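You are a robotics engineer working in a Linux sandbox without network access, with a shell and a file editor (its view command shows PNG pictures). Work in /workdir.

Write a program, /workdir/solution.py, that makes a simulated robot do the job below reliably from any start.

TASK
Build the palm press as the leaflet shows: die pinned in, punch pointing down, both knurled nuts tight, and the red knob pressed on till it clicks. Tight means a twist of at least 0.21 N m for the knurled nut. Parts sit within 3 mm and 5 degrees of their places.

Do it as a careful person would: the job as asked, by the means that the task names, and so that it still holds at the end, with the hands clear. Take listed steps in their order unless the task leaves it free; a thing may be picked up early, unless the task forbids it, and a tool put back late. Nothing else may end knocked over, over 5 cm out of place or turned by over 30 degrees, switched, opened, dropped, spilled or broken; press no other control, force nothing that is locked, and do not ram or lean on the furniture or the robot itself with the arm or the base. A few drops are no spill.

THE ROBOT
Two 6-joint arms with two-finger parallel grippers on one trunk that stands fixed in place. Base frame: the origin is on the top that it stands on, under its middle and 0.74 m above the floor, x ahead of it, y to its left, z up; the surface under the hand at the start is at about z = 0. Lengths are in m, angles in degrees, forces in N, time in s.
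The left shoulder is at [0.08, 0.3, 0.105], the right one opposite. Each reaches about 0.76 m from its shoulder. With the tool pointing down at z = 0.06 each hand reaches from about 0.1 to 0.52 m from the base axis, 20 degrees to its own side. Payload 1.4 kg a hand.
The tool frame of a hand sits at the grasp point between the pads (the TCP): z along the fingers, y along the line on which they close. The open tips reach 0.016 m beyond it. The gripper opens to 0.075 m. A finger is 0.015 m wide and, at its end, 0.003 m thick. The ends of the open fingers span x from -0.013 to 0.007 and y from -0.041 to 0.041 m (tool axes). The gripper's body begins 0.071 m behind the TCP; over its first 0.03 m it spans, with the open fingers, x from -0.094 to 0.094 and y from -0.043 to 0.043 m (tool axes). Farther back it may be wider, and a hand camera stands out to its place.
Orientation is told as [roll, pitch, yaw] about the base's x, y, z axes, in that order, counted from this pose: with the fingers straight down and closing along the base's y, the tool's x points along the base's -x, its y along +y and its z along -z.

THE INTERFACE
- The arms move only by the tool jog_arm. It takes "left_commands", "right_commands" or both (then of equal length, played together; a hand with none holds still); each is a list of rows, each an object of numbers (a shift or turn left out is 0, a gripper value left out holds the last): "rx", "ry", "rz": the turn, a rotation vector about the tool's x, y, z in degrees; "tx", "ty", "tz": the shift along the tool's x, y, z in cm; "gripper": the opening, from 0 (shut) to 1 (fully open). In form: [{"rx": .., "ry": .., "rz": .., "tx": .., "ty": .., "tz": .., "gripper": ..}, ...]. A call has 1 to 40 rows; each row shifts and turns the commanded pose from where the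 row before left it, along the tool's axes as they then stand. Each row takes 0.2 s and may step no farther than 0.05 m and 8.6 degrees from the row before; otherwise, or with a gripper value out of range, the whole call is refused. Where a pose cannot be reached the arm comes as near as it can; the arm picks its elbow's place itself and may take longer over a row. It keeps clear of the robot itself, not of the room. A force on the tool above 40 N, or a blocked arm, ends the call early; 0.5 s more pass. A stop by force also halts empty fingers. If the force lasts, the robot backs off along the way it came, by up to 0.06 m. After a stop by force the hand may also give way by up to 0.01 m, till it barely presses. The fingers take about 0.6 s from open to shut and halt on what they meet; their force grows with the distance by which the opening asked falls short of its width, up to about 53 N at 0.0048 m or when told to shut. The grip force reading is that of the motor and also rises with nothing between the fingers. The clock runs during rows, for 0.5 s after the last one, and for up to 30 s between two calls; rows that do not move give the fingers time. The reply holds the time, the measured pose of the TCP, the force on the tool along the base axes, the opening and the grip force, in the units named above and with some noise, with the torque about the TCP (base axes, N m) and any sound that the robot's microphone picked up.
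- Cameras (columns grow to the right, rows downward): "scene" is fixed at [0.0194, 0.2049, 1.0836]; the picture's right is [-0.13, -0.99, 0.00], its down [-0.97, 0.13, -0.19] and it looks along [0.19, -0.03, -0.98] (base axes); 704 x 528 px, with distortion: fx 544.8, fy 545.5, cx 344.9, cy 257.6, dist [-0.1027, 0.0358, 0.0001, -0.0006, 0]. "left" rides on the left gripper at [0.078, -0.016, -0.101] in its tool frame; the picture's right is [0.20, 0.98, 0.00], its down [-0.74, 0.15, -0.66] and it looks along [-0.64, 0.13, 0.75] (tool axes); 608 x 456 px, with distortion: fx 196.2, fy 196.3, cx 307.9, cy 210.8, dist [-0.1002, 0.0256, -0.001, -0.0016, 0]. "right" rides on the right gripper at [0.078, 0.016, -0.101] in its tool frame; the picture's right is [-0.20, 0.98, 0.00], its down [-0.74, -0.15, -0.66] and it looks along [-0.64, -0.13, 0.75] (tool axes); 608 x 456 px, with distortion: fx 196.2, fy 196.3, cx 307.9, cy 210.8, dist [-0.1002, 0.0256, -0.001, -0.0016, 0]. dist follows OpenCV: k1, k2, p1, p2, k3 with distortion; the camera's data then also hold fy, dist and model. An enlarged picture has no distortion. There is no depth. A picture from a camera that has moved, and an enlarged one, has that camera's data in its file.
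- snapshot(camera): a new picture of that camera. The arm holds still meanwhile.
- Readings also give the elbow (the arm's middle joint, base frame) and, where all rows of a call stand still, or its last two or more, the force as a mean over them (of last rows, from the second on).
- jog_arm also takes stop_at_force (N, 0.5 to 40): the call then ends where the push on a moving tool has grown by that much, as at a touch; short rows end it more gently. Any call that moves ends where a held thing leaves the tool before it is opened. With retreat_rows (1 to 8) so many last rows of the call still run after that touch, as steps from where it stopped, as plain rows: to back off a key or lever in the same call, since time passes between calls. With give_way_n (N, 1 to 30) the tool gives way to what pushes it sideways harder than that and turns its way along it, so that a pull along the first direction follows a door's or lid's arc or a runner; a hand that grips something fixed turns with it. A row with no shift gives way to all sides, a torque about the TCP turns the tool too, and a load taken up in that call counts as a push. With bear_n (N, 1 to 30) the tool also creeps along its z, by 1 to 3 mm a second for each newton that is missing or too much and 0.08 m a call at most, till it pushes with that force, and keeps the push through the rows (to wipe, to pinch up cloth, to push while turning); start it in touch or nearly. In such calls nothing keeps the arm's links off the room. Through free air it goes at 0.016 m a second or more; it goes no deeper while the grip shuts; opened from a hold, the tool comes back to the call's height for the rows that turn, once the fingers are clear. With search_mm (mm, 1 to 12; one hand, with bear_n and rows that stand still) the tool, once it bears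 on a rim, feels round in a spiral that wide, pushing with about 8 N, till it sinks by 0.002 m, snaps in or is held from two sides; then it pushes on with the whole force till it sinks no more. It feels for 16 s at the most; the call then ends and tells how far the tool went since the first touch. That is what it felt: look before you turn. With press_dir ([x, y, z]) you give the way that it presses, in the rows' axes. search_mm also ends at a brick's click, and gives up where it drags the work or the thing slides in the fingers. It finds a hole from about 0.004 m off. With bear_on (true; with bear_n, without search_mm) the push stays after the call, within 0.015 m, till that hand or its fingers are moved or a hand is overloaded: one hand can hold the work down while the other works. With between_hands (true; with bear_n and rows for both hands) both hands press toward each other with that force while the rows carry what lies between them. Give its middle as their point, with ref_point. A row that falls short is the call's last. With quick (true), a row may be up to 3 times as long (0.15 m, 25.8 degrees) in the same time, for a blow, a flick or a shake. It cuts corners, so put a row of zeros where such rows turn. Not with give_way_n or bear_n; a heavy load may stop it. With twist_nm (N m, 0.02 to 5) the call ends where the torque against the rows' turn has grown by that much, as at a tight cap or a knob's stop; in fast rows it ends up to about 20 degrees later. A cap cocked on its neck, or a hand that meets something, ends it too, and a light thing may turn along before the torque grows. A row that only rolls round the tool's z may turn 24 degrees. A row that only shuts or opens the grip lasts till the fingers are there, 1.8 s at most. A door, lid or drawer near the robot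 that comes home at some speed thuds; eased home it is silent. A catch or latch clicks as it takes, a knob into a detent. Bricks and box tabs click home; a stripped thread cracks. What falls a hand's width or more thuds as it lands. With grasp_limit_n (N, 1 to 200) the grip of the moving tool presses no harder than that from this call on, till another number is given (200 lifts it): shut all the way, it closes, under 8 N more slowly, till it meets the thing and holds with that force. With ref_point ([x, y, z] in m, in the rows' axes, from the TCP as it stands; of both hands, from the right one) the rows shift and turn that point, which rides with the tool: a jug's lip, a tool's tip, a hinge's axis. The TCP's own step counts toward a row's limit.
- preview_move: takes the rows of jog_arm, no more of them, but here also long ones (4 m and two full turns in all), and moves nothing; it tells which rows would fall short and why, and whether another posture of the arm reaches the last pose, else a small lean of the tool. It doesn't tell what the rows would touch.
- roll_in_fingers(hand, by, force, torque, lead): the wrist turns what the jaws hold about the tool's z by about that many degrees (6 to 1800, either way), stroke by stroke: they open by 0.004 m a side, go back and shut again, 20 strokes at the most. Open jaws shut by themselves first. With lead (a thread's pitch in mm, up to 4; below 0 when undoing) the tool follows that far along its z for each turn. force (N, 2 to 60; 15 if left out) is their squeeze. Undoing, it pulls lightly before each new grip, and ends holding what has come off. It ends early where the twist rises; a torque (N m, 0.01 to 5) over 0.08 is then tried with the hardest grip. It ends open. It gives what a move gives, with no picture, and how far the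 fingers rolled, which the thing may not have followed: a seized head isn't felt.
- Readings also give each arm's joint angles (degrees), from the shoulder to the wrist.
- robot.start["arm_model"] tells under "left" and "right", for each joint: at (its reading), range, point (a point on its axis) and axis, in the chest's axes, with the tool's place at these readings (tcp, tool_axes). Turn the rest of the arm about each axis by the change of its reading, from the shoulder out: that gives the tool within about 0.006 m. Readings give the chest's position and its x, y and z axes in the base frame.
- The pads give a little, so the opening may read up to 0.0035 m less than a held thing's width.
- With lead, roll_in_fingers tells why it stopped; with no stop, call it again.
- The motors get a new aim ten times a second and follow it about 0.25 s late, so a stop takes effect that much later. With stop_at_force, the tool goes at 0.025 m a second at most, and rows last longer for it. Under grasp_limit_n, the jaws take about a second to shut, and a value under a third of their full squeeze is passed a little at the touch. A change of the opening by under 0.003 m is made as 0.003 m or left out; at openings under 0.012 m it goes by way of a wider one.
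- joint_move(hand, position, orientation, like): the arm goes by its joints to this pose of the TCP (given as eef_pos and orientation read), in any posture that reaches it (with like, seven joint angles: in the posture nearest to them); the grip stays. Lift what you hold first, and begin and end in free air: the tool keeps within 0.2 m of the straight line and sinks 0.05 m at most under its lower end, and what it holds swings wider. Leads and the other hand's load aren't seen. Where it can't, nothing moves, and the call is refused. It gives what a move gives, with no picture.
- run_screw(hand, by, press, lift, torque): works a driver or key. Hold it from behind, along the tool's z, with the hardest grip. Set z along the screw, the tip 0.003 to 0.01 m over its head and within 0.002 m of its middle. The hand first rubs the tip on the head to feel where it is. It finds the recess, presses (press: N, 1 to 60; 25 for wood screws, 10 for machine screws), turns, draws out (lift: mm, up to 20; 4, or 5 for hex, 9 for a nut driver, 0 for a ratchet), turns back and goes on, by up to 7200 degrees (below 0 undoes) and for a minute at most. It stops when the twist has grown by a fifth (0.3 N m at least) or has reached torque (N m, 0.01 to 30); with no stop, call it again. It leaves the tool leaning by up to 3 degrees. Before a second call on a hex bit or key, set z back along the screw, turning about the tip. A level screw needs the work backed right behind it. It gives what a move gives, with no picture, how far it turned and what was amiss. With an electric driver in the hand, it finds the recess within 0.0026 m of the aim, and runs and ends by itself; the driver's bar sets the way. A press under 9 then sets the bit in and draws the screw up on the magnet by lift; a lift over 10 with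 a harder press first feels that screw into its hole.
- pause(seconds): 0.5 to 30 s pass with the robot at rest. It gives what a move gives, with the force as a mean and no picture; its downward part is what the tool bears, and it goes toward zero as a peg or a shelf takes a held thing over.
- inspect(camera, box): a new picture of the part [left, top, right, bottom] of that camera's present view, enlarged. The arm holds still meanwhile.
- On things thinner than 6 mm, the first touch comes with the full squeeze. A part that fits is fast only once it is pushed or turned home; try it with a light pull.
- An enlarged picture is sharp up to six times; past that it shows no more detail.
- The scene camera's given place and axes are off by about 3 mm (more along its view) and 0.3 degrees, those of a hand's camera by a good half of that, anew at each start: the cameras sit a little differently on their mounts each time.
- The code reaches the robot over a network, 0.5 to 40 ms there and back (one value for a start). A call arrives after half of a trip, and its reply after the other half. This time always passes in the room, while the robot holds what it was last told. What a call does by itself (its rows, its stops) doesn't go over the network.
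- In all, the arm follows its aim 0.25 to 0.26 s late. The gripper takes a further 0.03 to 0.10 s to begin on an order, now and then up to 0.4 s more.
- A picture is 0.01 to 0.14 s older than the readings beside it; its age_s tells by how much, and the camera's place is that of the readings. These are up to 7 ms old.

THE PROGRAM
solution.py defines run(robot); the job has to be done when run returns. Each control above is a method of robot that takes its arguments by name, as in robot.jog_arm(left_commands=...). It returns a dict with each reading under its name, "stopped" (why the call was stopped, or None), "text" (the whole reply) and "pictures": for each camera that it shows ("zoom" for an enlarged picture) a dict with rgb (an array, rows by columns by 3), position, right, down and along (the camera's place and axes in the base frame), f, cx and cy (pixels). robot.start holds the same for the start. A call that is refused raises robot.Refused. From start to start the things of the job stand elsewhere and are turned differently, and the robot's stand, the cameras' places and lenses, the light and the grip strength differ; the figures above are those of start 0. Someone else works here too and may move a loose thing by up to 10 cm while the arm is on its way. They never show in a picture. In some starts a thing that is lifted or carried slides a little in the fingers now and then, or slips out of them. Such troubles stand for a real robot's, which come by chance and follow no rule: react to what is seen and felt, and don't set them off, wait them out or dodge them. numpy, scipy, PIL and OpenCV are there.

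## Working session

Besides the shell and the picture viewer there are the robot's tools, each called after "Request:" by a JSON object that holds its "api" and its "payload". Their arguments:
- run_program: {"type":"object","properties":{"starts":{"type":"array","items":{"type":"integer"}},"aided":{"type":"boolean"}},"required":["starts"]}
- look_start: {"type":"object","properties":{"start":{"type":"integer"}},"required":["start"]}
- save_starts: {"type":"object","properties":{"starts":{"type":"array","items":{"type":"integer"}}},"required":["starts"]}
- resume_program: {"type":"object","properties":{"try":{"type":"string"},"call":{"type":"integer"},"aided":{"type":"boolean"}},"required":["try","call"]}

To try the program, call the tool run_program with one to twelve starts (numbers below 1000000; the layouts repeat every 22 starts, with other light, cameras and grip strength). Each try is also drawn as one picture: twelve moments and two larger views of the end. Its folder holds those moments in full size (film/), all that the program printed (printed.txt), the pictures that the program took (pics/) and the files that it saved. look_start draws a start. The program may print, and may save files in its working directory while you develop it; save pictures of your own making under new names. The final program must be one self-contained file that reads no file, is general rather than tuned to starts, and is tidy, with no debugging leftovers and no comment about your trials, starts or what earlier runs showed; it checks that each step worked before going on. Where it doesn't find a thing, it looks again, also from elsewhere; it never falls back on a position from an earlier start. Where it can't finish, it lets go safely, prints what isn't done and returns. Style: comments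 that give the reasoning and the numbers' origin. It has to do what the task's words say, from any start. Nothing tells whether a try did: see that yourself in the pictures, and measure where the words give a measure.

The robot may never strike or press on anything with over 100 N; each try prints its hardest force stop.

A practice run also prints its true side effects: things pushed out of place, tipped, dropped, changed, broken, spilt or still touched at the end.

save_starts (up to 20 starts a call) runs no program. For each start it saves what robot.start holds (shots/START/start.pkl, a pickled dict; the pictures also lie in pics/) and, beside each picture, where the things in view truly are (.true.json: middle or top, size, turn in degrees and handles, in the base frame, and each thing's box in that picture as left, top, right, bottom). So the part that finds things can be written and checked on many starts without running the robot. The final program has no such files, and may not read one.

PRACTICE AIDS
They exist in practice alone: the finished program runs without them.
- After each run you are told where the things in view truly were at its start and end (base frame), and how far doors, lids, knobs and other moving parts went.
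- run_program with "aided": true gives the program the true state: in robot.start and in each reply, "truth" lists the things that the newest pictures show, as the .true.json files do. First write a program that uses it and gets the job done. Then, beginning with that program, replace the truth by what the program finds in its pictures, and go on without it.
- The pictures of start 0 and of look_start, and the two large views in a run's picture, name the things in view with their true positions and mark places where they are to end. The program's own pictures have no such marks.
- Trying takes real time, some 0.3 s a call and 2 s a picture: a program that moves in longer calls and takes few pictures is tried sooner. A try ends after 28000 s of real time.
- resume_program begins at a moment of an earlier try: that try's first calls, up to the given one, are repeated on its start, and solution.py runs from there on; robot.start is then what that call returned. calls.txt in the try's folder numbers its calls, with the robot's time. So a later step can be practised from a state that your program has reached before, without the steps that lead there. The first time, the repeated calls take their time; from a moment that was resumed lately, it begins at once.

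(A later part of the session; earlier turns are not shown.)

```bash
cd /workdir/dev; cat src/00* src/10_geometry.py src/20_shapes.py src/25_things.py 2>/dev/null
```

```text
import functools
import itertools
import re

import cv2
import numpy as np
from scipy.ndimage import percentile_filter
from scipy.optimize import least_squares
from scipy.spatial import ConvexHull
from scipy.spatial.transform import Rotation

MM = 0.001
DEG = np.pi / 180
UP = np.array([0.0, 0.0, 1.0])


class Trouble(Exception):
    """A step did not work out; the text says what was seen or felt."""


# ---------------------------------------------------------------- rigid poses

def pose(rot=np.eye(3), at=(0, 0, 0)):
    T = np.eye(4)
    T[:3, :3], T[:3, 3] = rot, at
    return T


def shift(x=0.0, y=0.0, z=0.0):
    return pose(at=(x, y, z))


def spin(angle):
    return pose(rz(angle))


def inv(T):
    return pose(T[:3, :3].T, -T[:3, :3].T @ T[:3, 3])


def apply(T, points):
    return np.asarray(points) @ T[:3, :3].T + T[:3, 3]


def turn(vector):
    return cv2.Rodrigues(np.array(vector, float))[0]


def turn_of(rot):
    return Rotation.from_matrix(rot).as_rotvec()


def rx(angle):
    return turn((angle, 0, 0))


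def ry(angle):
    return turn((0, angle, 0))


def rz(angle):
    return turn((0, 0, angle))


def tipping(direction):
    """The least turn that takes the z axis to this direction."""
    return Rotation.align_vectors([direction], [UP])[0].as_matrix()


def nudged(T, step):
    """T shifted by step[:3] and turned about its own origin by step[3:], both in world axes."""
    return pose(turn(step[3:]) @ T[:3, :3], T[:3, 3] + step[:3])


def between(A, B):
    """The step that nudges A into B."""
    return np.r_[B[:3, 3] - A[:3, 3], turn_of(B[:3, :3] @ A[:3, :3].T)]


def raised(T, height):
    return shift(z=height) @ T


def norm(vector):
    return float(np.linalg.norm(vector))


def wrap(angle):
    return (angle + np.pi) % (2 * np.pi) - np.pi


def yaw_of(T):
    return np.arctan2(T[1, 0] - T[0, 1], T[0, 0] + T[1, 1])


def lean_of(T):
    return np.arccos(np.clip(T[2, 2], -1, 1))


FINGERS_DOWN = np.diag([-1.0, 1.0, -1.0])


def hand(at, heading, tilt):
    """A tool pose: its camera faces `heading`, and the fingers lean that way by `tilt`."""
    return pose(rz(heading) @ ry(-tilt) @ FINGERS_DOWN, at)


def heading_of(T):
    return np.arctan2(-T[0, 1], T[1, 1])


def tilt_of(T):
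    return np.arctan2(-T[2, 0], -T[2, 2])


# ---------------------------------------------------------------- solids
# Every thing is a few boxes and cylinders in a frame of its own, given in mm. The same solids
# serve to draw its edges, to tell what it hides and to keep the hand clear of it.

SKIN = 0.2 * MM     # an edge lying on a solid's surface does not count as hidden by that solid


class Box:
    def __init__(self, x, y, z, paint=None, edges=True):
        self.low, self.high = np.array([x, y, z], float).T * MM
        self.paint, self.edges = paint, edges
        self.corners = np.array(list(itertools.product(*zip(self.low, self.high))))

    def outline(self, eye, step):
        """Points and directions along the edges that border a face turned to the eye."""
        points, along = [np.zeros((0, 3))], [np.zeros((0, 3))]
        for a, b, c in ((0, 1, 2), (1, 2, 0), (2, 0, 1)):
            n = max(2, int((self.high[a] - self.low[a]) / step))
            run = self.low[a] + (np.arange(n) + 0.5) / n * (self.high[a] - self.low[a])
            faces = [((self.low[k], eye[k] < self.low[k]), (self.high[k], eye[k] > self.high[k]))
                     for k in (b, c)]
            for (at_b, sees_b), (at_c, sees_c) in itertools.product(*faces):
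                if sees_b or sees_c:
                    p = np.empty((n, 3))
                    p[:, a], p[:, b], p[:, c] = run, at_b, at_c
                    points.append(p)
                    along.append(np.tile(np.eye(3)[a], (n, 1)))
        return np.vstack(points), np.vstack(along)

    def hides(self, eye, points):
        ray = points - eye
        ray[np.abs(ray) < 1e-9] = 1e-9
        a, b = (self.low + SKIN - eye) / ray, (self.high - SKIN - eye) / ray
        enter, leave = np.minimum(a, b).max(1), np.maximum(a, b).min(1)
        return (enter < leave) & (enter < 1) & (leave > 0)

    def distance(self, points):
        out = np.maximum(self.low - points, points - self.high)
        return np.linalg.norm(np.maximum(out, 0), axis=-1) + np.minimum(out.max(-1), 0)


class Cylinder:
    """Upright, from z[0] to z[1], with bevels of 45 degrees added on at its foot and its top."""

    def __init__(self, diameter, z, paint=None, at=(0, 0), edges=True, bevels=(0, 0)):
        self.centre, self.radius, self.z = np.array(at) * MM, diameter * MM / 2, np.array(z) * MM
        self.paint, self.edges, self.bevels = paint, edges, np.array(bevels) * MM
        self.corners = np.vstack([self.rim(height, 16)[0] for height in self.z + self.bevels * [-1, 1]])

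    def rim(self, height, n):
        angle = (np.arange(n) + 0.5) * 2 * np.pi / n
        out = np.c_[np.cos(angle), np.sin(angle), np.zeros(n)]
        return np.r_[self.centre, height] + self.radius * out, np.cross(UP, out), out

    def outline(self, eye, step):
        """The seen parts of both rims and the two lines where the side turns away."""
        points, along = [], []
        for height, bevel, sense in zip(self.z, self.bevels, (-1, 1)):
            p, t, out = self.rim(height, max(12, int(2 * np.pi * self.radius / step)))
            side, face = ((eye - p) * out).sum(1), (eye[2] - height) * sense
            rims = [(p, (side > 0) | (face + side * (bevel > 0) > 0))]
            if bevel:
                rims.append((p + bevel * (sense * UP - out), (face + side > 0) | (face > bevel)))
            points += [rim[seen] for rim, seen in rims]
            along += [t[seen] for _, seen in rims]
        off = eye[:2] - self.centre
        if norm(off) > 1.05 * self.radius:
            n = max(2, int((self.z[1] - self.z[0]) / step))
            run = self.z[0] + (np.arange(n) + 0.5) / n * (self.z[1] - self.z[0])
            for side in (1, -1):
                angle = np.arctan2(off[1], off[0]) + side * np.arccos(self.radius / norm(off))
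                foot = self.centre + self.radius * np.array([np.cos(angle), np.sin(angle)])
                points.append(np.c_[np.tile(foot, (n, 1)), run])
                along.append(np.tile(UP, (n, 1)))
        return np.vstack(points), np.vstack(along)

    def hides(self, eye, points):
        ray, off = points - eye, eye[:2] - self.centre
        ray[np.abs(ray) < 1e-9] = 1e-9
        a, b = (ray[:, :2] ** 2).sum(1), ray[:, :2] @ off
        square = b * b - a * (off @ off - (self.radius - SKIN) ** 2)
        root = np.sqrt(np.maximum(square, 0))
        foot, top = (self.z[0] + SKIN - eye[2]) / ray[:, 2], (self.z[1] - SKIN - eye[2]) / ray[:, 2]
        enter = np.maximum((-b - root) / a, np.minimum(foot, top))
        leave = np.minimum((-b + root) / a, np.maximum(foot, top))
        return (square > 0) & (enter < leave) & (enter < 1) & (leave > 0)

    def distance(self, points):
        side = np.linalg.norm(points[..., :2] - self.centre, axis=-1) - self.radius
        ends = np.maximum(self.z[0] - points[..., 2], points[..., 2] - self.z[1])
        return (np.hypot(np.maximum(side, 0), np.maximum(ends, 0))
                + np.minimum(np.maximum(side, ends), 0))


class Circle(Cylinder):
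    """The rim of a hole or an inlay, on a face that looks up (facing 1) or down (-1)."""

    def __init__(self, diameter, z, at=(0, 0), facing=1, paint=None):
        super().__init__(diameter, (z, z), paint, at)
        self.facing = facing

    def outline(self, eye, step):
        p, t, _ = self.rim(self.z[0], max(12, int(2 * np.pi * self.radius / step)))
        n = len(p) if (eye[2] - self.z[0]) * self.facing > 0 else 0
        return p[:n], t[:n]

    def hides(self, eye, points):
        return np.zeros(len(points), bool)

    def distance(self, points):
        return np.ones(points.shape[:-1])


class Wedge:
    """A convex piece of the hand; it hides things, but its edges are not used."""

    def __init__(self, corners):
        self.corners, self.paint, self.edges = np.array(corners, float) * MM, None, False
        planes = np.unique(ConvexHull(self.corners).equations.round(9), axis=0)
        self.normals, self.offsets = planes[:, :3], planes[:, 3]

    def hides(self, eye, points):
        rate = (points - eye) @ self.normals.T
        rate[np.abs(rate) < 1e-9] = 1e-9
        cut = -(self.normals @ eye + self.offsets) / rate
        enter, leave = np.where(rate < 0, cut, 0).max(1), np.where(rate > 0, cut, 1).min(1)
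        return enter < leave


def surface_points(solids, step=6 * MM):
    """Points spread over the solids' surfaces, for tests of clearance."""
    found = []
    for solid in solids:
        if isinstance(solid, Circle):
            continue
        points = [solid.corners]
        for triangle in solid.corners[ConvexHull(solid.corners).simplices]:
            n = int(max(norm(triangle[k] - triangle[k - 1]) for k in range(3)) / step * 2) + 1
            shares = [(i, j, n - i - j) for i in range(n + 1) for j in range(n + 1 - i)]
            points.append(np.array(shares) / n @ triangle)
        points = np.vstack(points)
        first = np.unique(np.round(points / step), axis=0, return_index=True)[1]
        found.append(points[np.union1d(first, np.arange(len(solid.corners)))])
    return np.vstack(found)


# ---------------------------------------------------------------- the things of the job
# Sizes were measured in enlarged pictures. A part's frame lies in the middle of its underside,
# as it sits in the finished press; the press's x points away from the robot.

class Kind:
    """A sort of thing.

    grips: (pinch point, closing axis, width, how far below that point the fingertips may go);
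    rests: the other ways in which it can lie on the
    table, as turns from upright; alike: the turns that leave it looking and working the same.
    """

    def __init__(self, name, solids, count=1, grips=(), rests=(), alike=(), round_=False):
        self.name, self.solids, self.count, self.round = name, solids, count, round_
        self.grips = [(np.array(point) * MM, np.eye(3)[axis], width * MM, below * MM)
                      for point, axis, width, below in grips]
        self.paint = next((solid.paint for solid in solids if solid.paint), None)
        self.corners = np.vstack([solid.corners for solid in solids])
        self.middle = (self.corners.min(0) + self.corners.max(0)) / 2
        self.painted = np.vstack([solid.corners for solid in solids if solid.paint == self.paint])
        self.radius = np.linalg.norm(self.corners - self.middle, axis=1).max()
        self.rests = [self.resting(rot) for rot in (np.eye(3), *rests)]
        self.alike = [pose(rot, self.middle - rot @ self.middle) for rot in (np.eye(3), *alike)]
        self.skin = surface_points(solids, 6 * MM if grips else self.radius / 4)

    def resting(self, rot):
        """The pose on the table with this turn, its middle over the origin."""
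        return pose(rot, [*-(rot @ self.middle)[:2], -(self.corners @ rot[2]).min()])


HALF_TURN, OVER, TOPPLED = rz(np.pi), ry(np.pi), ry(np.pi / 2)
POST_X, POST_Y, PIN_X, PLATE_TOP, POST_TOP, STUD_TOP = 12, 58, -26, 24, 127, 148
POSTS = [(POST_X, POST_Y), (POST_X, -POST_Y)]


def ring(name, diameter, height, rounding, paint):
    return Kind(name, [Cylinder(diameter, (rounding, height - rounding), paint), Circle(12.9, height),
                       Circle(12.9, 0, facing=-1)], count=2, round_=True,
                grips=[((0, 0, height / 2 + 1), 1, diameter, min(height / 2 - 2, 14))], rests=[TOPPLED], alike=[OVER])


BASE = Kind("press base", [
    Box((-54.9, 54.9), (-84.9, 84.9), (2.6, PLATE_TOP), "green"), Circle(8.6, PLATE_TOP, (PIN_X, 0)),
    Box((30.6, 36.7), (-28.7, 28.7), (PLATE_TOP, 29.3)),
    *(Box((-5.6, 30.6), side, (PLATE_TOP, 29.3)) for side in ((22.8, 28.7), (-28.7, -22.8))),
    *(solid for at in POSTS for solid in (
        Cylinder(11.9, (PLATE_TOP, POST_TOP), at=at), Cylinder(7.85, (POST_TOP, 147.3), at=at),
        Circle(5.9, STUD_TOP, at)))])
BASE.rests = [np.eye(4)]
DIE = Kind("die", [
    Box((-18, 18), (-22, 22), (0, 19.7), "warm"), Box((-50, -18), (-12, 12), (0, 5.6), "warm"),
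    Circle(9.2, 5.6, (-38, 0)), Circle(9.2, 0, (-38, 0), -1),
    Box((-4.2, 4.2), (-12.7, 12.7), (19.69, 19.7))],
    grips=[((-2, 0, 14.5), 1, 44, 7)], rests=[OVER, TOPPLED, rx(np.pi / 2), rx(-np.pi / 2)])
PIN = Kind("die pin", [Cylinder(16, (17, 33.75), "red", bevels=(0, 1.25)),
                       Cylinder(8, (1.3, 17), bevels=(1.3, 0))], round_=True,
           grips=[((0, 0, 27), 1, 16, 7.5)], rests=[OVER, ry(77 * DEG)])
COLLAR = ring("collar", 21.8, 20, 0.25, "warm")
SPRING = ring("spring", 20.5, 40, 1.1, "warm")
SPACER = ring("spacer", 22, 28, 0.4, "pale")
RAM = Kind("ram plate", [
    Box((-16, 16), (-75, 75), (16, 30), "pale"), Box((-4, 4), (-12.5, 12.5), (0, 16)),
    Cylinder(19, (30, 38), "pale"), Circle(11.8, 38),
    *(Circle(13.2, z, (0, y), facing) for y in (POST_Y, -POST_Y) for z, facing in ((30, 1), (16, -1)))],
    grips=[((0, 0, 23), 0, 32, 10), ((0, 0, 19), 2, 38, 10)], alike=[HALF_TURN],
    rests=[TOPPLED, rx(14.4 * DEG)])
CROSSHEAD = Kind("crosshead", [
    Box((-14.9, 14.9), (-74.9, 74.9), (0, 12), "green"),
    *(Circle(bore, z, (0, y), facing) for y, bore in ((POST_Y, 9.1), (0, 11), (-POST_Y, 9.1))
      for z, facing in ((12, 1), (0, -1)))],
    grips=[((0, 0, 8), 0, 30, 5.5)], rests=[TOPPLED], alike=[HALF_TURN, OVER, OVER @ HALF_TURN])
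NUT = Kind("knurled nut", [
    Cylinder(29.6, (6.7, 17), "pale", bevels=(0, 1)), Circle(15.7, 18, paint="warm"), Circle(8.6, 17.4),
    Cylinder(15.7, (0, 6.7), "warm"), Circle(8.6, 0.6, facing=-1)], count=2, round_=True,
    grips=[((0, 0, 12), 1, 29, 8.5)], rests=[OVER, TOPPLED])
ROD = Kind("push rod", [Cylinder(9.85, (1, 73), bevels=(1, 0)), Cylinder(7.85, (73, 84), "warm", bevels=(0, 1))],
           round_=True, grips=[((0, 0, 60), 1, 10, 12)], rests=[TOPPLED])
KNOB = Kind("knob", [Cylinder(42, (15, 24), "red"), Cylinder(22, (0.2, 15), "red"),
                     Cylinder(30, (24, 27.5), "red", edges=False), Cylinder(14, (24, 30), "red", edges=False)],
            round_=True, grips=[((0, 0, 19.5), 1, 42, 10)], rests=[OVER])
BLOCK = Kind("pin block", [Box((-50, 50), (-25, 25), (0, 22), "warm")], alike=[HALF_TURN])
REST = Kind("wooden rest", [Box((-30, 30), (-24, 24), (0, 6), "warm"),
                            *(Box(x, (-24, 24), (0, 24), "warm") for x in ((-42, -30), (30, 42)))],
            alike=[HALF_TURN])
# The leaflet stands like a desk calendar; it is known by its green "from above" panel.
LEAFLET = Kind("leaflet", [Box((0, 3), (-210, 210), (0, 297)), Box((-0.5, 0), (-174, -67), (13, 82), "green")])
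LEAFLET.rests = [LEAFLET.resting(ry(27 * DEG))]
SPOOL = Kind("spool", [Cylinder(92, (86, 90), "warm"), Cylinder(92, (0, 86), edges=False)], round_=True)
ROLL = Kind("roll", [Cylinder(124, (0, 25), "warm")], round_=True)
PARTS = [DIE, PIN, COLLAR, SPRING, RAM, SPACER, CROSSHEAD, NUT, ROD, KNOB]
LOOSE = [*PARTS, BLOCK, REST, SPOOL, ROLL]


class Thing:
    """One thing and where it is taken to be; `built` once it sits in the press."""

    def __init__(self, kind, T, score=2.0):
        self.kind, self.T, self.score, self.built = kind, T, score, False
        self.agreement = 0.0    # how well its edges fitted when it was last seen in the fingers

    @property
    def middle(self):
        return apply(self.T, self.kind.middle)

    @property
    def corners(self):
        return apply(self.T, self.kind.corners)

    @property
    def skin(self):
        return apply(self.T, self.kind.skin)

    def overlaps(self, other):
        """Whether they take the same room; the rod has a fifth of its length in its block."""
        return (norm(self.middle - other.middle) < self.kind.radius + other.kind.radius
                and max(np.mean(a.distance(b.skin) < 2 * MM) for a, b in ((self, other), (other, self))) > 0.3)

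    def distance(self, points):
        local = apply(inv(self.T), points)
        return np.min([solid.distance(local) for solid in self.kind.solids
                       if not isinstance(solid, Circle)], axis=0)
```

```bash
cd /workdir/dev; cat src/30_pictures.py src/35_colours.py src/40_arm.py
```

```text
# ---------------------------------------------------------------- measuring in pictures

class Picture:
    """A picture, its lens, and the camera's pose T (x to the right, y down, z along the view)."""

    def __init__(self, data):
        self.rgb = data["rgb"]
        self.size = np.array(self.rgb.shape[1::-1])
        u, _, v = np.linalg.svd(np.array([data["right"], data["down"], data["along"]]).T)
        self.T = self.read = pose(u @ v, data["position"])
        self.focal = np.array([data["f"], data.get("fy", data["f"])])
        self.centre = np.array([data["cx"], data["cy"]])
        self.dist = np.array(data["dist"][:4]) if "dist" in data else np.zeros(4)
        self.smooth = cv2.GaussianBlur(self.rgb.astype(np.float32), (0, 0), 1.0)
        self.hiders = []    # (solids, pose) of whatever is known to stand in the view

    @property
    def eye(self):
        return self.T[:3, 3]

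    def project(self, points):
        local = apply(inv(self.T), points)
        x, y = (local[..., k] / np.maximum(local[..., 2], 1e-3) for k in (0, 1))
        k1, k2, p1, p2 = self.dist
        r2 = np.minimum(x * x + y * y, 9.0)
        k = 1 + k1 * r2 + k2 * r2 * r2
        return np.stack([x * k + 2 * p1 * x * y + p2 * (r2 + 2 * x * x),
                         y * k + p1 * (r2 + 2 * y * y) + 2 * p2 * x * y], -1) * self.focal + self.centre

    def rays(self, pixels):
        flat = (np.reshape(pixels, (-1, 1, 2)) - self.centre) / self.focal
        flat = cv2.undistortPoints(flat, np.eye(3), self.dist)[:, 0]
        return np.c_[flat, np.ones(len(flat))] @ self.T[:3, :3].T

    def on_level(self, pixels, z):
        """Where the pixels' rays meet the level z; far away if they never do."""
        rays = self.rays(pixels)
        return self.eye + rays * (z - self.eye[2]) / np.minimum(rays[:, 2:], -1e-3)

    def shows(self, points, border=3):
        """Which points lie inside the frame and behind nothing known."""
        pixels = self.project(points)
        shown = ((pixels > border) & (pixels < self.size - 1 - border)).all(1)
        shown &= (points - self.eye) @ self.T[:3, 2] > 0.01
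        for solids, T in self.hiders:
            shown &= ~hidden(solids, T, self.eye, points)
        return shown


@functools.cache
def ball_round(*solids):
    """The middle of a ball that holds the solids, and its radius squared."""
    corners = np.vstack([solid.corners for solid in solids])
    return corners.mean(0), 1.05 * ((corners - corners.mean(0)) ** 2).sum(1).max()


def hidden(solids, T, eye, points):
    # Only rays that pass through the ball round the solids need a closer test.
    middle, square = ball_round(*solids)
    way, rays = apply(T, middle) - eye, points - eye
    hid = (rays @ way) ** 2 > (way @ way - square) * np.einsum("ij,ij->i", rays, rays)
    if hid.any():
        back = inv(T)
        eye, points = apply(back, eye), apply(back, points[hid])
        hid[hid] = np.any([solid.hides(eye, points) for solid in solids], axis=0)
    return hid


def outline(solids, T, picture, spacing=4):
    """Points every few pixels along the edges in view, their pixels and their normals there."""
    eye = apply(inv(T), picture.eye)
    drawn = [solid.outline(eye, spacing * norm(eye - solid.corners.mean(0)) / picture.focal[0])
             for solid in solids if solid.edges]
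    points = apply(T, np.vstack([p for p, _ in drawn]))
    along = np.vstack([t for _, t in drawn]) @ T[:3, :3].T
    shown = picture.shows(points) & ~hidden(solids, T, picture.eye, points)
    points, along = points[shown], along[shown]
    pixels = picture.project(points)
    run = picture.project(points + 0.1 * MM * along) - pixels
    run /= np.linalg.norm(run, axis=1, keepdims=True) + 1e-12
    return points, pixels, np.c_[-run[:, 1], run[:, 0]]


def find_edges(picture, pixels, normals, reach):
    """Along each normal: how far off the likeliest change of colour lies, and how sharp it is."""
    steps = np.arange(-reach - 1, reach + 1.01, 0.5)
    across = (pixels[:, None] + steps[:, None] * normals[:, None]).astype(np.float32)
    aside = (normals[:, None, ::-1] * [1, -1]).astype(np.float32)
    colour = sum(cv2.remap(picture.smooth, across + np.float32(k) * aside, None, cv2.INTER_CUBIC,
                           borderMode=cv2.BORDER_REPLICATE) for k in (-1.5, 0, 1.5)) / 3
    slope, steps = np.linalg.norm(colour[:, 2:] - colour[:, :-2], axis=2), steps[1:-1]
    before, here, after = slope[:, :-2], slope[:, 1:-1], slope[:, 2:]
    nearness = np.exp(-0.5 * (steps[1:-1] / (0.7 * reach)) ** 2)
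    merit = np.where((here >= before) & (here > after), np.sqrt(here) * nearness, 0)
    best = np.arange(len(merit)), merit.argmax(1)
    a, b, c = before[best], here[best], after[best]
    offset = steps[1:-1][best[1]] + 0.25 * (a - c) / np.minimum(a - 2 * b + c, -1e-6)
    return offset, np.where(merit[best] > 0, b, 0)


def spread(across, up, lean, yaw):
    """The covariance of a pose from its deviations in mm and degrees."""
    return np.diag(np.r_[np.array([across, across, up]) * MM, np.array([lean, lean, yaw]) * DEG] ** 2)


def fit(solids, T, pictures, covariance, reaches=(12, 8, 5, 3, 3, 2), about=(0, 0, 0)):
    """Move the solids till their edges lie on those of the pictures.

    The search narrows through `reaches` (pixels), and the pose is held to T by `covariance`,
    which counts from the point `about` of the solids' frame. Returns the pose, the share of
    edge points that agree within a pixel, and the new covariance.
    """
    start, prior, agreement = T @ pose(at=about), np.linalg.inv(covariance), 0.0
    now, information = start, prior
    for reach in reaches:
        rows, offsets, sharpness = [], [], []
        for picture in pictures:
            points, pixels, normals = outline(solids, now @ pose(at=-np.array(about)), picture)
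            if len(points):
                pull = np.stack([((picture.project(points + 1e-5 * axis) - pixels) * normals).sum(1)
                                 for axis in np.eye(3)], axis=1) / 1e-5
                rows.append(np.c_[pull, np.cross(points - now[:3, 3], pull)])
                offset, sharp = find_edges(picture, pixels, normals, reach)
                offsets.append(offset)
                sharpness.append(sharp)
        if sum(map(len, rows)) < 10:
            return T, 0.0, covariance
        J, offset, sharp = np.vstack(rows), np.concatenate(offsets), np.concatenate(sharpness)
        step, gone = np.zeros(6), between(start, now)
        for scale in np.array([0.6, 0.4, 0.25, 0.25]) * reach:
            # Faint and stray edges count less. Neighbouring points err alike, so each one is
            # taken as good to 2 pixels only.
            weight = np.clip((sharp - 1.5) / 5, 0, 1) / (1 + ((offset - J @ step) / scale) ** 2) ** 2 / 4
            information = (J.T * weight) @ J + prior
            step = np.linalg.solve(information, (J.T * weight) @ offset - prior @ gone)
        now = nudged(now, step)
        agreement = np.mean((np.abs(offset - J @ step) < 1) & (sharp > 3))
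    return now @ pose(at=-np.array(about)), agreement, np.linalg.inv(information)


# ---------------------------------------------------------------- finding things in pictures

def ramp(value, low, high):
    return np.clip((value - low) / (high - low), 0, 1)


def table_colour(picture):
    """The table is grey, so its median colour in a wide picture gives the light's cast."""
    grid = np.mgrid[0.1:0.45:0.02, -0.5:0.5:0.02, 0:1].reshape(3, -1).T
    columns, rows = picture.project(grid[picture.shows(grid)]).astype(int).T
    return np.median(picture.smooth[rows, columns] if len(rows) > 20
                     else picture.smooth.reshape(-1, 3), axis=0)


def paints(image, grey, window):
    """For each pixel, how surely (0 to 1) it is red, warm (brass, yellow, wood), green or pale.

    Pale is what outshines the table within `window` pixels, so that sunlit patches do not count.
    """
    r, g, b = np.moveaxis(np.log(image * (grey.mean() / grey).astype(np.float32) + 12), 2, 0)
    red = ramp(r - g, 0.35, 0.55) * ramp((r - g) - (g - b), 0.15, 0.35)
    warm = ramp(r - b, 0.25, 0.45) * ramp(g - b, 0.12, 0.25) * (1 - red)
    green = ramp(g - r, 0.12, 0.25) * ramp(g - b, -0.08, 0.0)
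    g = np.ascontiguousarray(g)
    # The opening alone would take the shadows round things for the table's own brightness.
    step = max(int(window / 8), 1)
    table = np.maximum(cv2.morphologyEx(g, cv2.MORPH_OPEN, np.ones((int(window) | 1,) * 2, np.uint8)),
                       cv2.resize(percentile_filter(g[::step, ::step], 35, 15), g.shape[::-1]))
    pale = ramp(g - table, 0.2, 0.4) * (1 - np.maximum(np.maximum(red, warm), green))
    return {"green": green, "red": red, "pale": pale, "warm": warm}


class Clues:
    """A picture shrunk to `grain` metres a pixel at some point: its paints, and its edges by direction."""

    def __init__(self, picture, point, grain):
        self.picture = picture
        depth = max((point - picture.eye) @ picture.T[:3, 2], 0.03)
        self.scale = float(np.clip(depth / picture.focal[0] / grain, 0.1, 1))
        image = cv2.resize(picture.rgb, None, fx=self.scale, fy=self.scale,
                           interpolation=cv2.INTER_AREA).astype(np.float32)
        # No pale part is over 45 mm wide.
        self.paints = paints(image, picture.grey, 45 * MM / depth * picture.focal[0] * self.scale)
        light = cv2.GaussianBlur(np.log(image + 12), (0, 0), 0.7)
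        dx, dy = (cv2.Sobel(light, -1, 1 - k, k) / 8 for k in (0, 1))
        self.edges = []
        for angle in np.arange(8) * np.pi / 8:
            c, s = np.float32(np.cos(angle)), np.float32(np.sin(angle))
            across = np.linalg.norm(dx * c + dy * s, axis=2) - np.linalg.norm(dy * c - dx * s, axis=2)
            self.edges.append(ramp(across, 0.01, 0.12))

    def shrunk(self, pixels):
        return (pixels + 0.5) * self.scale - 0.5

    def stencil(self, kind, T, corner, size):
        """Masks of where each paint of the kind shows, and (under None) of the whole thing."""
        masks = {}
        for solid in kind.solids:
            shape = self.shrunk(self.picture.project(apply(T, solid.corners))) - corner
            hull = cv2.convexHull((np.clip(shape, -2000, 2000) * 16).astype(np.int32))
            for paint in {solid.paint, None}:
                cv2.fillConvexPoly(masks.setdefault(paint, np.zeros(size[::-1], np.uint8)), hull, 1, shift=4)
        return masks

    def match(self, kind, T, reach):
        """Slide the thing, as it would look at T, up to `reach` shrunk pixels each way.

        Returns the best merit (edges where it has edges, its paint inside and none round it;
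        1 at most) and the shift in pixels of the picture.
        """
        _, pixels, normals = outline(kind.solids, T, self.picture, 2 / self.scale)
        if len(pixels) < 12:
            return 0.0, np.zeros(2)
        pixels = np.round(self.shrunk(pixels)).astype(int)
        corner, size = pixels.min(0) - 4, np.ptp(pixels, axis=0) + 9

        def window(image, outside):
            move = np.float32([[1, 0, reach - corner[0]], [0, 1, reach - corner[1]]])
            return cv2.warpAffine(image, move, tuple(size + 2 * reach), flags=cv2.INTER_NEAREST,
                                  borderValue=outside)

        span = 2 * reach + 1
        edges = [window(image, 0.3) for image in self.edges]
        bins = np.round(np.arctan2(normals[:, 1], normals[:, 0]) / (np.pi / 8)).astype(int) % 8
        merit = sum(edges[k][y:y + span, x:x + span] for (x, y), k in zip(pixels - corner, bins)) / len(bins)
        masks = self.stencil(kind, T, corner, size)
        inside = masks[kind.paint]
        band = (cv2.dilate(masks[None], np.ones((7, 7), np.uint8))
                - cv2.dilate(masks[None], np.ones((3, 3), np.uint8)))
        template = (inside / max(inside.sum(), 1) - band / max(band.sum(), 1)).astype(np.float32)
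        merit += cv2.matchTemplate(window(self.paints[kind.paint], 0.5), template, cv2.TM_CCORR)
        _, best, _, at = cv2.minMaxLoc(merit)
        return best / 2, (np.array(at) - reach) / self.scale

    def slide(self, kind, T, distance):
        """The merit and pose of the thing after sliding it up to `distance` over the table."""
        middle = apply(T, kind.middle)
        depth = max((middle - self.picture.eye) @ self.picture.T[:3, 2], 0.03)
        merit, move = self.match(kind, T, int(distance / depth * self.picture.focal[0] * self.scale) + 1)
        found = self.picture.on_level(self.picture.project(middle) + move, middle[2])[0]
        return merit, pose(at=found - middle) @ T

# ---------------------------------------------------------------- the arms
# Link lengths and joint ranges are those of robot.start["arm_model"], taken to the posture with
# the upper arm upright and the fingers down. Its third joint is fixed and is left out here.

ARM_BASE = {"left": np.array([0.06, 0.3, 0.105]), "right": np.array([0.06, -0.3, 0.105])}
MIRROR = {"left": 1.0, "right": -1.0}
SHOULDER_OUT, UPPER_ARM, FOREARM, WRIST_DROP = 0.02, 0.264, np.array([0.245, 0.0, 0.06]), 0.074
WRIST_TO_TCP = np.array([0.044, 0.0, 0.1663])
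JOINT_LOW = np.array([-148, -88, 2, -88, 2, -118]) * DEG
JOINT_HIGH = np.array([173, 118, 175, 88, 178, 118]) * DEG
FULL_GAP = 0.075


def rotations(axis, angles):
    """One rotation matrix about x, y or z (axis 0, 1, 2) for each angle."""
    b, c = (axis + 1) % 3, (axis + 2) % 3
    R = np.zeros((len(angles), 3, 3))
    R[:, axis, axis] = 1
    R[:, b, b] = R[:, c, c] = np.cos(angles)
    R[:, c, b] = np.sin(angles)
    R[:, b, c] = -R[:, c, b]
    return R


def forward(side, q):
    """Tool poses, and the shoulder, elbow and two wrist points, for rows of joint angles."""
    q, s = np.atleast_2d(q), MIRROR[side]
    swing = rotations(2, -s * q[:, 0])
    pitch = np.cumsum(q[:, 1:4] - [0, np.pi / 2, np.pi / 2], axis=1)
    upper, fore, wrist = (swing @ rotations(1, pitch[:, k]) for k in range(3))
    links = [swing[:, :, 0] * SHOULDER_OUT, upper[:, :, 2] * UPPER_ARM, fore @ FOREARM,
             -wrist[:, :, 2] * WRIST_DROP]
    joints = ARM_BASE[side] + np.cumsum(np.stack(links, axis=1), axis=1)
    T = np.tile(np.eye(4), (len(q), 1, 1))
    T[:, :3, :3] = (wrist @ rotations(0, s * (q[:, 4] - np.pi / 2))
                    @ rotations(2, s * q[:, 5]) @ FINGERS_DOWN)
    T[:, :3, 3] = joints[:, 3] + T[:, :3, :3] @ WRIST_TO_TCP
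    return T, joints


def inverse(side, T):
    """Joint angles (elbow up) for tool poses; NaN where the arm is too short."""
    T, s = np.reshape(T, (-1, 4, 4)), MIRROR[side]
    wrist = T[:, :3, 3] - T[:, :3, :3] @ WRIST_TO_TCP - ARM_BASE[side]
    swing = np.arctan2(wrist[:, 1], wrist[:, 0])
    M = rotations(2, -swing) @ T[:, :3, :3] @ FINGERS_DOWN
    pitch = np.arctan2(M[:, 0, 2], M[:, 2, 2])
    sway, roll = -np.arcsin(np.clip(M[:, 1, 2], -1, 1)), np.arctan2(M[:, 1, 0], M[:, 1, 1])
    out = np.hypot(wrist[:, 0], wrist[:, 1]) - SHOULDER_OUT + WRIST_DROP * np.sin(pitch)
    up = wrist[:, 2] + WRIST_DROP * np.cos(pitch)
    span = np.hypot(out, up)
    cosine = (UPPER_ARM ** 2 + span ** 2 - FOREARM @ FOREARM) / (2 * UPPER_ARM * span)
    upper = np.arctan2(out, up) - np.arccos(np.where(np.abs(cosine) <= 1, cosine, np.nan))
    fore = (np.arctan2(FOREARM[2], FOREARM[0])
            - np.arctan2(up - UPPER_ARM * np.cos(upper), out - UPPER_ARM * np.sin(upper)))
    return np.c_[-s * swing, upper, fore - upper + np.pi / 2, pitch - fore + np.pi / 2,
                 s * sway + np.pi / 2, s * roll]


def joint_room(q):
    """How far the joint nearest to its end is from it; below zero out of reach."""
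    return np.nan_to_num(np.minimum(q - JOINT_LOW, JOINT_HIGH - q).min(-1), nan=-1.0)


def read_pose(reply, side):
    rot = Rotation.from_euler("xyz", reply[side + "_orientation"], degrees=True).as_matrix()
    return pose(rot @ FINGERS_DOWN, reply[side + "_eef_pos"])


class ArmError:
    """Where the hand truly is for given readings, learnt anew from pictures of the press.

    Terms: a zero error for each joint, sag of the four joints that carry weight, a shift and a
    lean of the arm's foot, and the seat of the camera on the hand.
    """

    # What to expect before any picture: the wrist carries most of the "2 to 6 degrees", and the
    # camera's seat is off by "a good half" of 3 mm and 0.3 degrees.
    SPREAD = np.r_[np.array([2.0, 1.0, 1.0, 3.0, 3.0, 3.0]) * DEG,
                   np.array([0.75, 1.2, 4.5, 4.5]) * DEG,
                   np.array([30.0, 30.0, 6.0]) * MM, np.array([0.5, 1.0]) * DEG,
                   np.full(3, 1.5 * MM), np.full(3, 0.2 * DEG)]

    def __init__(self, side, mount):
        self.side, self.mount = side, mount
        self.forget()

    def forget(self):
        self.terms, self.sightings = np.zeros(len(self.SPREAD)), []

    def recentre(self):
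        """Shift the world so that the arm's foot stands where it is said to; returns that shift."""
        move = shift(*-self.terms[10:12])
        self.sightings = [(q, move @ camera, weight) for q, camera, weight in self.sightings]
        self.terms[10:12] = 0
        return move

    def tool(self, q, terms=None):
        x = self.terms if terms is None else terms
        q = np.atleast_2d(q)
        T, joints = forward(self.side, q)
        # Sag follows the lever of the hand's weight, which acts about 0.07 m beyond the wrist.
        lever = (joints[:, 3] + 0.07 * T[:, :3, 2])[:, None] - joints
        swing = -MIRROR[self.side] * q[:, :1]
        ahead = lever[..., 0] * np.cos(swing) + lever[..., 1] * np.sin(swing)
        aside = lever[:, 3:, 1] * np.cos(swing) - lever[:, 3:, 0] * np.sin(swing)
        bent = q + x[:6]
        bent[:, 1:5] += x[6:10] * np.c_[ahead[:, :3], -MIRROR[self.side] * aside]
        foot = ARM_BASE[self.side]
        stand = pose(turn((x[13], x[14], 0)), foot + x[10:13]) @ pose(at=-foot)
        return stand @ forward(self.side, bent)[0]

    def seat(self, terms=None):
        """The camera's pose in the tool's frame."""
        return nudged(self.mount, (self.terms if terms is None else terms)[15:])

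    def joints(self, T):
        """The readings at which the tool truly has the poses T; NaN where it cannot have them."""
        T = np.reshape(T, (-1, 4, 4))
        aim, q = T, inverse(self.side, T)
        for _ in range(4):
            reached = self.tool(np.nan_to_num(q))
            aim = np.where(np.isnan(q).any(1)[:, None, None], aim, aim @ np.linalg.inv(reached) @ T)
            q = inverse(self.side, aim)
        q[np.abs(reached - T).max((1, 2)) > 2 * MM] = np.nan
        return q

    def learn(self, q, camera, covariance):
        """Add one sighting (the camera's true pose at readings q) and fit all terms again."""
        slack = np.diag(np.r_[np.full(3, 0.3 * MM), np.full(3, 0.08 * DEG)] ** 2)
        weight = np.linalg.cholesky(np.linalg.inv(covariance + slack)).T
        self.sightings.append((q, camera, weight))
        Q, C, W = (np.array(column) for column in zip(*self.sightings[-40:]))

        def misfit(scaled):
            x = scaled * self.SPREAD
            P = self.tool(Q, x) @ self.seat(x)
            off = np.c_[P[:, :3, 3] - C[:, :3, 3],
                        turn_of(P[:, :3, :3] @ C[:, :3, :3].transpose(0, 2, 1))]
            off = np.einsum("nij,nj->ni", W, off)
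            # A sighting that is many deviations out is a misfit and counts less.
            damp = (1 + (off ** 2).sum(1, keepdims=True) / 30) ** -0.25
            return np.r_[(off * damp).ravel(), scaled]

        self.terms = least_squares(misfit, self.terms / self.SPREAD, max_nfev=8).x * self.SPREAD
```

```bash
cd /workdir/dev; cat src/45_hand.py src/50_table.py
```

```text
# ---------------------------------------------------------------- the hand's shape (tool frame)
# From the robot's description, with the wedge of the fingers measured in pictures of the hand.

TIP_DEPTH = 16 * MM


def finger(sign):
    """One finger, in two convex pieces, with its pad in the plane y = 0."""
    def piece(*profile):
        return Wedge([(x, sign * y, z) for x, z in profile
                      for y in (0, np.interp(z, (-48, 0, 16), (26, 8, 3)))])
    return [piece((7, 16), (-7, 16), (-46, -30), (-62, -48), (-62, -64), (7, -64), (7, -48)),
            piece((-46, -30), (-96, -52), (-96, -64), (-46, -64), (-46, -48))]


FINGERS = {sign: finger(sign) for sign in (1, -1)}
FINGER_SKIN = {sign: surface_points(pieces) for sign, pieces in FINGERS.items()}
HAND_BODY = [Box((-96, 8), (-43, 43), (-88, -64)), Box((-96, -70), (-15, 15), (-110, -88)),
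             Cylinder(58, (-140, -88), at=(-44, 0))]


def camera_mount(side):
    y = -16 * MIRROR[side]
    return [Box((63, 96), (y - 14, y + 14), (-122, -88)),
            Wedge([(x, middle + dy, z + dz) for x, middle, z in ((-15, 0, -120), (78, y, -110))
                   for dy in (-5, 5) for dz in (-5, 5)])]


BODY_SKIN = {side: surface_points(HAND_BODY + camera_mount(side), 7 * MM) for side in MIRROR}
LINK_RADIUS = 0.045


def hand_skin(side, gap):
    return np.vstack([FINGER_SKIN[sign] + [0, sign * gap / 2, 0] for sign in FINGERS]
                     + [BODY_SKIN[side]])


def link_points(joints):
    """Centres of the balls that stand for the upper arm, the forearm and the wrist."""
    share = np.linspace(0, 1, 7)[:, None]
    return np.concatenate([joints[:, k, None] + share * (joints[:, k + 1] - joints[:, k])[:, None]
                           for k in range(3)], axis=1)


# ---------------------------------------------------------------- cameras and arms

class Camera:
    def __init__(self, robot, name):
        self.robot, self.name = robot, name
        self.lens = Picture(robot.start["pictures"][name])
        self.grey = table_colour(self.lens)

    def place(self, picture):
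        """Give the picture the best known pose of the camera."""
        picture.grey, picture.hiders = self.grey, []
        return picture

    def view(self):
        """The camera's whole field as it is now, without taking a picture."""
        return self.place(self.lens)

    def snapshot(self):
        return self.place(Picture(self.robot.snapshot(camera=self.name)["pictures"][self.name]))

    def enlarge(self, low, high):
        """The part of the field between two pixels, but enlarged no more than the sharp six times."""
        size = self.lens.size
        half = np.minimum(np.maximum((high - low) / 2, size / 12), size / 2)
        middle = np.clip((low + high) / 2, half, size - half)
        box = [int(v) for v in np.r_[middle - half, middle + half]]
        return self.place(Picture(self.robot.inspect(camera=self.name, box=box)["pictures"]["zoom"]))

    def look(self, points, border=8):
        """An enlarged picture of these points and `border` pixels round them."""
        pixels = np.clip(self.view().project(points), 0, self.lens.size)
        return self.enlarge(pixels.min(0) - border, pixels.max(0) + border)


class Arm(Camera):
    """One arm with its hand and camera. Poses here are true poses, not readings."""

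    def __init__(self, robot, side):
        super().__init__(robot, side)
        self.side, self.sounds = side, []
        self.held, self.grip, self.width = None, None, 0.0    # a part, its pose in the tool's frame
        self.take_readings(robot.start)
        self.command = read_pose(robot.start, side)
        self.error = ArmError(side, inv(self.command) @ self.lens.read)
        self.fix = np.eye(4)    # what the last picture showed beyond self.error, good near here
        # Friction: a joint moves only once its command leads it by bias +- slack. These are
        # first guesses; both are learnt from each free move.
        self.bias, self.slack = np.zeros(6), np.array([0.3, 0.55, 0.45, 0.6, 0.45, 0.4]) * DEG

    def take_readings(self, reply):
        self.reply = reply
        self.sounds += re.findall(r"\w+", " ".join(re.findall(r"heard:(.*)", reply.get("text", ""))))
        self.q = inverse(self.side, read_pose(reply, self.side))[0]
        self.opening = reply[self.side + "_finger_gap"]

    @property
    def pose(self):
        return self.fix @ self.error.tool(self.q)[0]

    @property
    def load(self):
        """Points of the held part, in the tool's frame."""
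        return None if self.held is None else apply(self.grip, self.held.kind.skin)

    @property
    def holding(self):
        """The pads give, so the opening reads up to 3.5 mm less than the part's width."""
        return -5 * MM < self.opening - self.width < 2 * MM

    @property
    def lead(self):
        return inverse(self.side, self.command)[0] - self.q

    @property
    def push(self):
        """How far below the hand it is commanded, less its sag; the arm gives about 0.85 N a mm."""
        unloaded = forward(self.side, self.q + self.bias)[0][0]
        return unloaded[2, 3] - self.command[2, 3]

    def height_over(self, T):
        """How far the held part is above the pose T."""
        return (self.pose @ self.grip)[2, 3] - T[2, 3]

    def joints(self, T):
        return self.error.joints(inv(self.fix) @ T)

    def view(self, tool=None):
        """The camera's whole field, with the tool as it stands or at this pose."""
        return self.place(self.lens, tool)

    def place(self, picture, tool=None):
        tool = self.pose if tool is None else tool
        picture.T, picture.grey = tool @ self.error.seat(), self.grey
        picture.hiders = [(HAND_BODY, tool)] + [
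            (pieces, tool @ shift(y=sign * (self.opening / 2 - MM))) for sign, pieces in FINGERS.items()]
        return picture

    def send(self, aims, gaps=None, **options):
        """Command these joint angles, one row each. Returns why the robot stopped, if it did."""
        rows, now = [], self.command
        for k, T in enumerate(forward(self.side, aims)[0]):
            step = inv(now) @ T
            pieces = int(max(norm(step[:3, 3]) / 0.048, norm(turn_of(step[:3, :3])) / (8.4 * DEG))) + 1
            for piece in range(pieces):
                goal = nudged(now, between(now, T) / (pieces - piece))
                step, now = inv(now) @ goal, goal
                numbers = np.r_[step[:3, 3] * 100, turn_of(step[:3, :3]) / DEG]
                row = dict(zip(("tx", "ty", "tz", "rx", "ry", "rz"), map(float, numbers)))
                if gaps is not None:
                    row["gripper"] = float(np.clip(gaps[k] / FULL_GAP, 0, 1))
                rows.append((row, goal))
        for first in range(0, len(rows), 40):
            batch = rows[first:first + 40]
            self.take_readings(self.robot.jog_arm(
                **{self.side + "_commands": [row for row, _ in batch]}, **options))
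            self.command = batch[-1][1]
            why = self.reply["stopped"] or ("out of reach" if "out of reach" in self.reply["text"] else None)
            if why:
                self.command = read_pose(self.reply, self.side)
                return why
        return None

    def with_lead(self, path, free=True):
        """Commands that take the joints along `path` in spite of their friction."""
        q, lead, aims = self.q, self.lead, []
        for goal in path:
            way = np.where(np.abs(goal - q) > 0.04 * DEG, goal - q, 0)
            sense, beyond = np.sign(way), (lead - self.bias) * np.sign(way)
            # A joint that already pushes the right way keeps its lead, so that errors add up
            # till it moves. One that turns back takes up most of its slack, but not all.
            pushing = (beyond > 0.6 * self.slack) & ((np.abs(way) < 1.5 * DEG) | (not free))
            taken_up = np.where(np.abs(way) < 0.5 * DEG, 0.6, 0.85) * self.slack
            lead = np.where((sense == 0) | pushing, lead, self.bias + sense * taken_up)
            q = q + way
            aims.append(q + lead)
        return np.array(aims)

    def follow(self, path, gaps=None, free=True):
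        """Move through rows of joint angles; `free` says that the hand touches nothing."""
        path = np.atleast_2d(path)
        if joint_room(path).min() < 0:
            raise Trouble(f"the {self.side} arm cannot reach there")
        before = np.vstack([self.q, path])[max(0, len(path) - 3)]
        # The arm needs two still rows more than a call gives it to come fully to rest.
        rows = [*range(len(path)), -1, -1]
        why = self.send(self.with_lead(path, free)[rows], None if gaps is None else gaps[rows])
        if why:
            raise Trouble(f"the {self.side} arm stopped: {why}")
        if free:
            moved = np.abs(self.q - before) > 0.25 * DEG
            sense = np.sign(self.q - before)
            surprise = np.where(moved, self.lead - self.bias - sense * self.slack, 0)
            surprise = np.clip(surprise, -DEG, DEG)
            self.bias += 0.4 * surprise
            self.slack = np.clip(self.slack + 0.1 * sense * surprise, 0.1 * DEG, 1.5 * DEG)

    def line(self, T, step=12 * MM, gap=None, free=True):
        """Move the tool straight to T."""
        start = self.pose
        way = between(start, T)
        n = int(max(norm(way[:3]) / step, norm(way[3:]) / (5 * DEG))) + 1
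        path = self.joints([nudged(start, way * (k + 1) / n) for k in range(n)])
        self.follow(path, None if gap is None else np.full(n, gap), free)

    def settle(self, T, within, points=((0, 0, 0),), tries=8):
        """Nudge the joints till these points of the tool lie within so much of their places.

        Friction leaves each nudge about 0.6 mm off at random, but the arm stays where it stops.
        """
        for _ in range(tries):
            off = apply(self.pose, points) - apply(T, points)
            if np.linalg.norm(off * [1, 1, 0.6], axis=1).max() < within:
                return
            self.follow(self.joints(T))

    def set_gap(self, gap, speed=10 * MM):
        """Move the fingers by at most `speed` a row, with the arm still."""
        n = int(abs(gap - self.opening) / speed) + 1
        gaps = np.r_[np.linspace(self.opening, gap, n + 1)[1:], gap]
        self.send(np.tile(inverse(self.side, self.command), (n + 1, 1)), gaps)

    def go_slack(self):
        """Command the pose that the hand has: it stops pushing, and the command is known again."""
        self.command = read_pose(self.reply, self.side)
        self.take_readings(self.robot.joint_move(
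            hand=self.side, position=self.reply[self.side + "_eef_pos"],
            orientation=self.reply[self.side + "_orientation"],
            like=self.reply[self.side + "_joint angles"]))

    def feel_for_hole(self):
        """With the held part on a rim: the robot's spiral search, pressing straight down."""
        self.go_slack()
        self.take_readings(self.robot.jog_arm(
            **{self.side + "_commands": [{}] * 3}, bear_n=8, search_mm=4,
            press_dir=[float(v) for v in -self.pose[2, :3]]))
        self.go_slack()


# ---------------------------------------------------------------- keeping clear of things

ROOMY = 30 * MM     # clearances are told up to this much
# The camera mast leans back from its foot at the origin; each arm stands on a foot of its own.
# The table stands in a corner: walls rise a little beyond its far edge and its right edge.
FIXTURES = [Thing(Kind("mast foot", [Cylinder(110, (0, 45)), Cylinder(75, (0, 130))]), np.eye(4)),
            Thing(Kind("mast", [Cylinder(60, (0, 700))]), pose(ry(-15 * DEG), (0, 0, 0.08))),
            Thing(Kind("far wall", [Box((700, 800), (-900, 900), (0, 900))]), np.eye(4)),
            Thing(Kind("right wall", [Box((-500, 800), (-900, -760), (0, 900))]), np.eye(4))]
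LIFTED = np.array([-12, 75, 82, 90]) * DEG      # joints 2 to 5: hand drawn in, 0.3 m high
ARM_FOOT = Kind("arm foot", [Cylinder(90, (0, 140))])
ARM_LINK = Kind("arm link", [Cylinder(2 * LINK_RADIUS / MM, (-30, 290))])
WHOLE_HAND = Kind("hand", [Box((-96, 96), (-45, 45), (-125, 16)), Cylinder(80, (-260, -125), at=(-44, 0))])


def nearest(points, things, cap=ROOMY):
    """For each row of points (rows by points by 3), the least distance to any of the things."""
    least = np.full(len(points), cap)
    low, high = points.min(1) - cap, points.max(1) + cap
    for thing in things:
        corners = thing.corners
        rows = np.flatnonzero(((low < corners.max(0)) & (high > corners.min(0))).all(1))
        if len(rows):
            row, column = np.nonzero(((points[rows] > corners.min(0) - cap)
                                      & (points[rows] < corners.max(0) + cap)).all(2))
            if len(row):
                np.minimum.at(least, rows[row], thing.distance(points[rows[row], column]))
    return least


def carried(tools, points):
    """Points of the tool's frame, for each of the tool poses."""
    return points @ tools[:, :3, :3].transpose(0, 2, 1) + tools[:, None, :3, 3]


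class Table:
    """What is known to stand on the table, and both arms."""

    def __init__(self, robot):
        self.arms = [Arm(robot, side) for side in MIRROR]
        self.scene = Camera(robot, "scene")
        self.things, self.base, self.fallen = [], None, set()
        self.random = np.random.default_rng(0)

    def other(self, arm):
        return self.arms[arm is self.arms[0]]

    def best(self, kind):
        """The likeliest things of a kind, as many as the job has of it."""
        return sorted((thing for thing in self.things if thing.kind is kind),
                      key=lambda thing: -thing.score - 2 * thing.built)[:kind.count]

    def standing(self, *but):
        """The things that no hand holds."""
        return [thing for thing in self.things
                if thing not in but and all(thing is not arm.held for arm in self.arms)]

    def bodies(self, arm):
        """An arm's foot, links and hand, as things to keep clear of or to look past."""
        joints = forward(arm.side, arm.q)[1][0] + arm.error.terms[10:13]
        ways = np.diff(joints[:3], axis=0)
        return [Thing(ARM_FOOT, pose(at=(ARM_BASE[arm.side] + arm.error.terms[10:13]) * [1, 1, 0])),
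                *(Thing(ARM_LINK, pose(tipping(way), start)) for way, start in zip(ways, joints)),
                Thing(WHOLE_HAND, arm.pose)]

    def clearance(self, arm, q, gap, things, load=None, floor=True):
        """For rows of joint angles: how far the arm, and a load (tool-frame points), keep clear."""
        q = np.atleast_2d(q)
        tools, joints = arm.fix @ arm.error.tool(q), forward(arm.side, q)[1]
        skin = hand_skin(arm.side, gap)
        points = carried(tools, skin if load is None else np.vstack([skin, load]))
        around = things + FIXTURES + self.bodies(self.other(arm))
        least = nearest(points, around + self.bodies(arm)[:1])
        if floor:
            least = np.minimum(least, points[..., 2].min(1))
        links = link_points(joints) + arm.error.terms[10:13]
        least = np.minimum(least, nearest(links, around, ROOMY + LINK_RADIUS) - LINK_RADIUS)
        # The hand against its own upper arm.
        upper = links[:, :7, None] - points[:, None, ::8]
        return np.minimum(least, np.linalg.norm(upper, axis=3).min((1, 2)) - LINK_RADIUS)

    def route(self, arm, goal, gap):
        """Rows of joint angles from here to `goal` that keep 20 mm clear, less only at the ends."""
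        things, load = self.standing(), arm.load
        ends = self.clearance(arm, [arm.q, goal], gap, things, load)
        # Detours go toward the lifted posture, and at random if that is not enough.
        lifted = [np.r_[q[0], LIFTED, q[5]] for q in (arm.q, goal)]
        for attempt in range(150):
            share = (0, 0.15, 0.3, 0.5, 0.75, 1)[attempt] if attempt < 6 else self.random.uniform(0, 1, (2, 6))
            stops = np.array([arm.q, goal]) + share * (np.array(lifted) - [arm.q, goal])
            if attempt >= 6:
                stops += self.random.normal(0, 15 * DEG * attempt / 150, (2, 6))
            if attempt and joint_room(stops).min() < 3 * DEG:
                continue
            path = rows_through(arm.side, np.vstack([arm.q, stops, goal]))
            places = forward(arm.side, np.vstack([arm.q, path]))[0][:, :3, 3]
            gone = np.cumsum(np.linalg.norm(np.diff(places, axis=0), axis=1))
            need = np.minimum(ends[0] + 0.2 * gone, ends[1] + 0.2 * (gone[-1] - gone)) - 3 * MM
            if (self.clearance(arm, path, gap, things, load) > np.minimum(need, 20 * MM)).all():
                return path
        raise Trouble(f"no free way for the {arm.side} arm")

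    def travel(self, arm, q, gap=None):
        """Take the arm to joint angles q through free air; an empty hand sets its gap on the way."""
        arm.fix = np.eye(4)
        path = self.route(arm, q, max(arm.opening, gap or 0))
        arm.follow(path, None if gap is None else np.full(len(path), gap))

    def withdraw(self, arm):
        """Go straight up till the hand and its load are 15 mm clear, or as far as the arm gets."""
        path = arm.joints([raised(arm.pose, height) for height in np.arange(8, 170, 8) * MM])
        path = path[np.cumprod(joint_room(path) > 0.5 * DEG) > 0]
        if len(path):
            room = self.clearance(arm, path, arm.opening, self.standing(), arm.load)
            enough = room >= min(15 * MM, room.max())
            arm.follow(path[:enough.argmax() + 1], free=False)

    def park(self, arm):
        """Draw the arm in and swing it to its own side, unless it is there."""
        parked = np.r_[-25 * DEG, LIFTED, 0]
        if np.abs(arm.q - parked).max() > 5 * DEG:
            self.travel(arm, parked)


def rows_through(side, stops):
    """Joint angles along straight pieces between stops: 25 mm or 7 degrees a row, eased at the ends."""
    fine = np.vstack([np.linspace(a, b, 20) for a, b in zip(stops, stops[1:])])
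    T = forward(side, fine)[0]
    moves = np.linalg.norm(np.diff(T[:, :3, 3], axis=0), axis=1) / (25 * MM)
    turns = np.linalg.norm(turn_of(T[1:, :3, :3] @ T[:-1, :3, :3].transpose(0, 2, 1)), axis=1) / (7 * DEG)
    gone = np.r_[0, np.cumsum(np.maximum(moves, turns) + 1e-9)]
    n = int(gone[-1]) + 3
    pace = np.cumsum(np.minimum(np.minimum(np.arange(n) + 1, n - np.arange(n)) / 2.5, 1))
    return np.column_stack([np.interp(pace / pace[-1] * gone[-1], gone, joint) for joint in fine.T])
```

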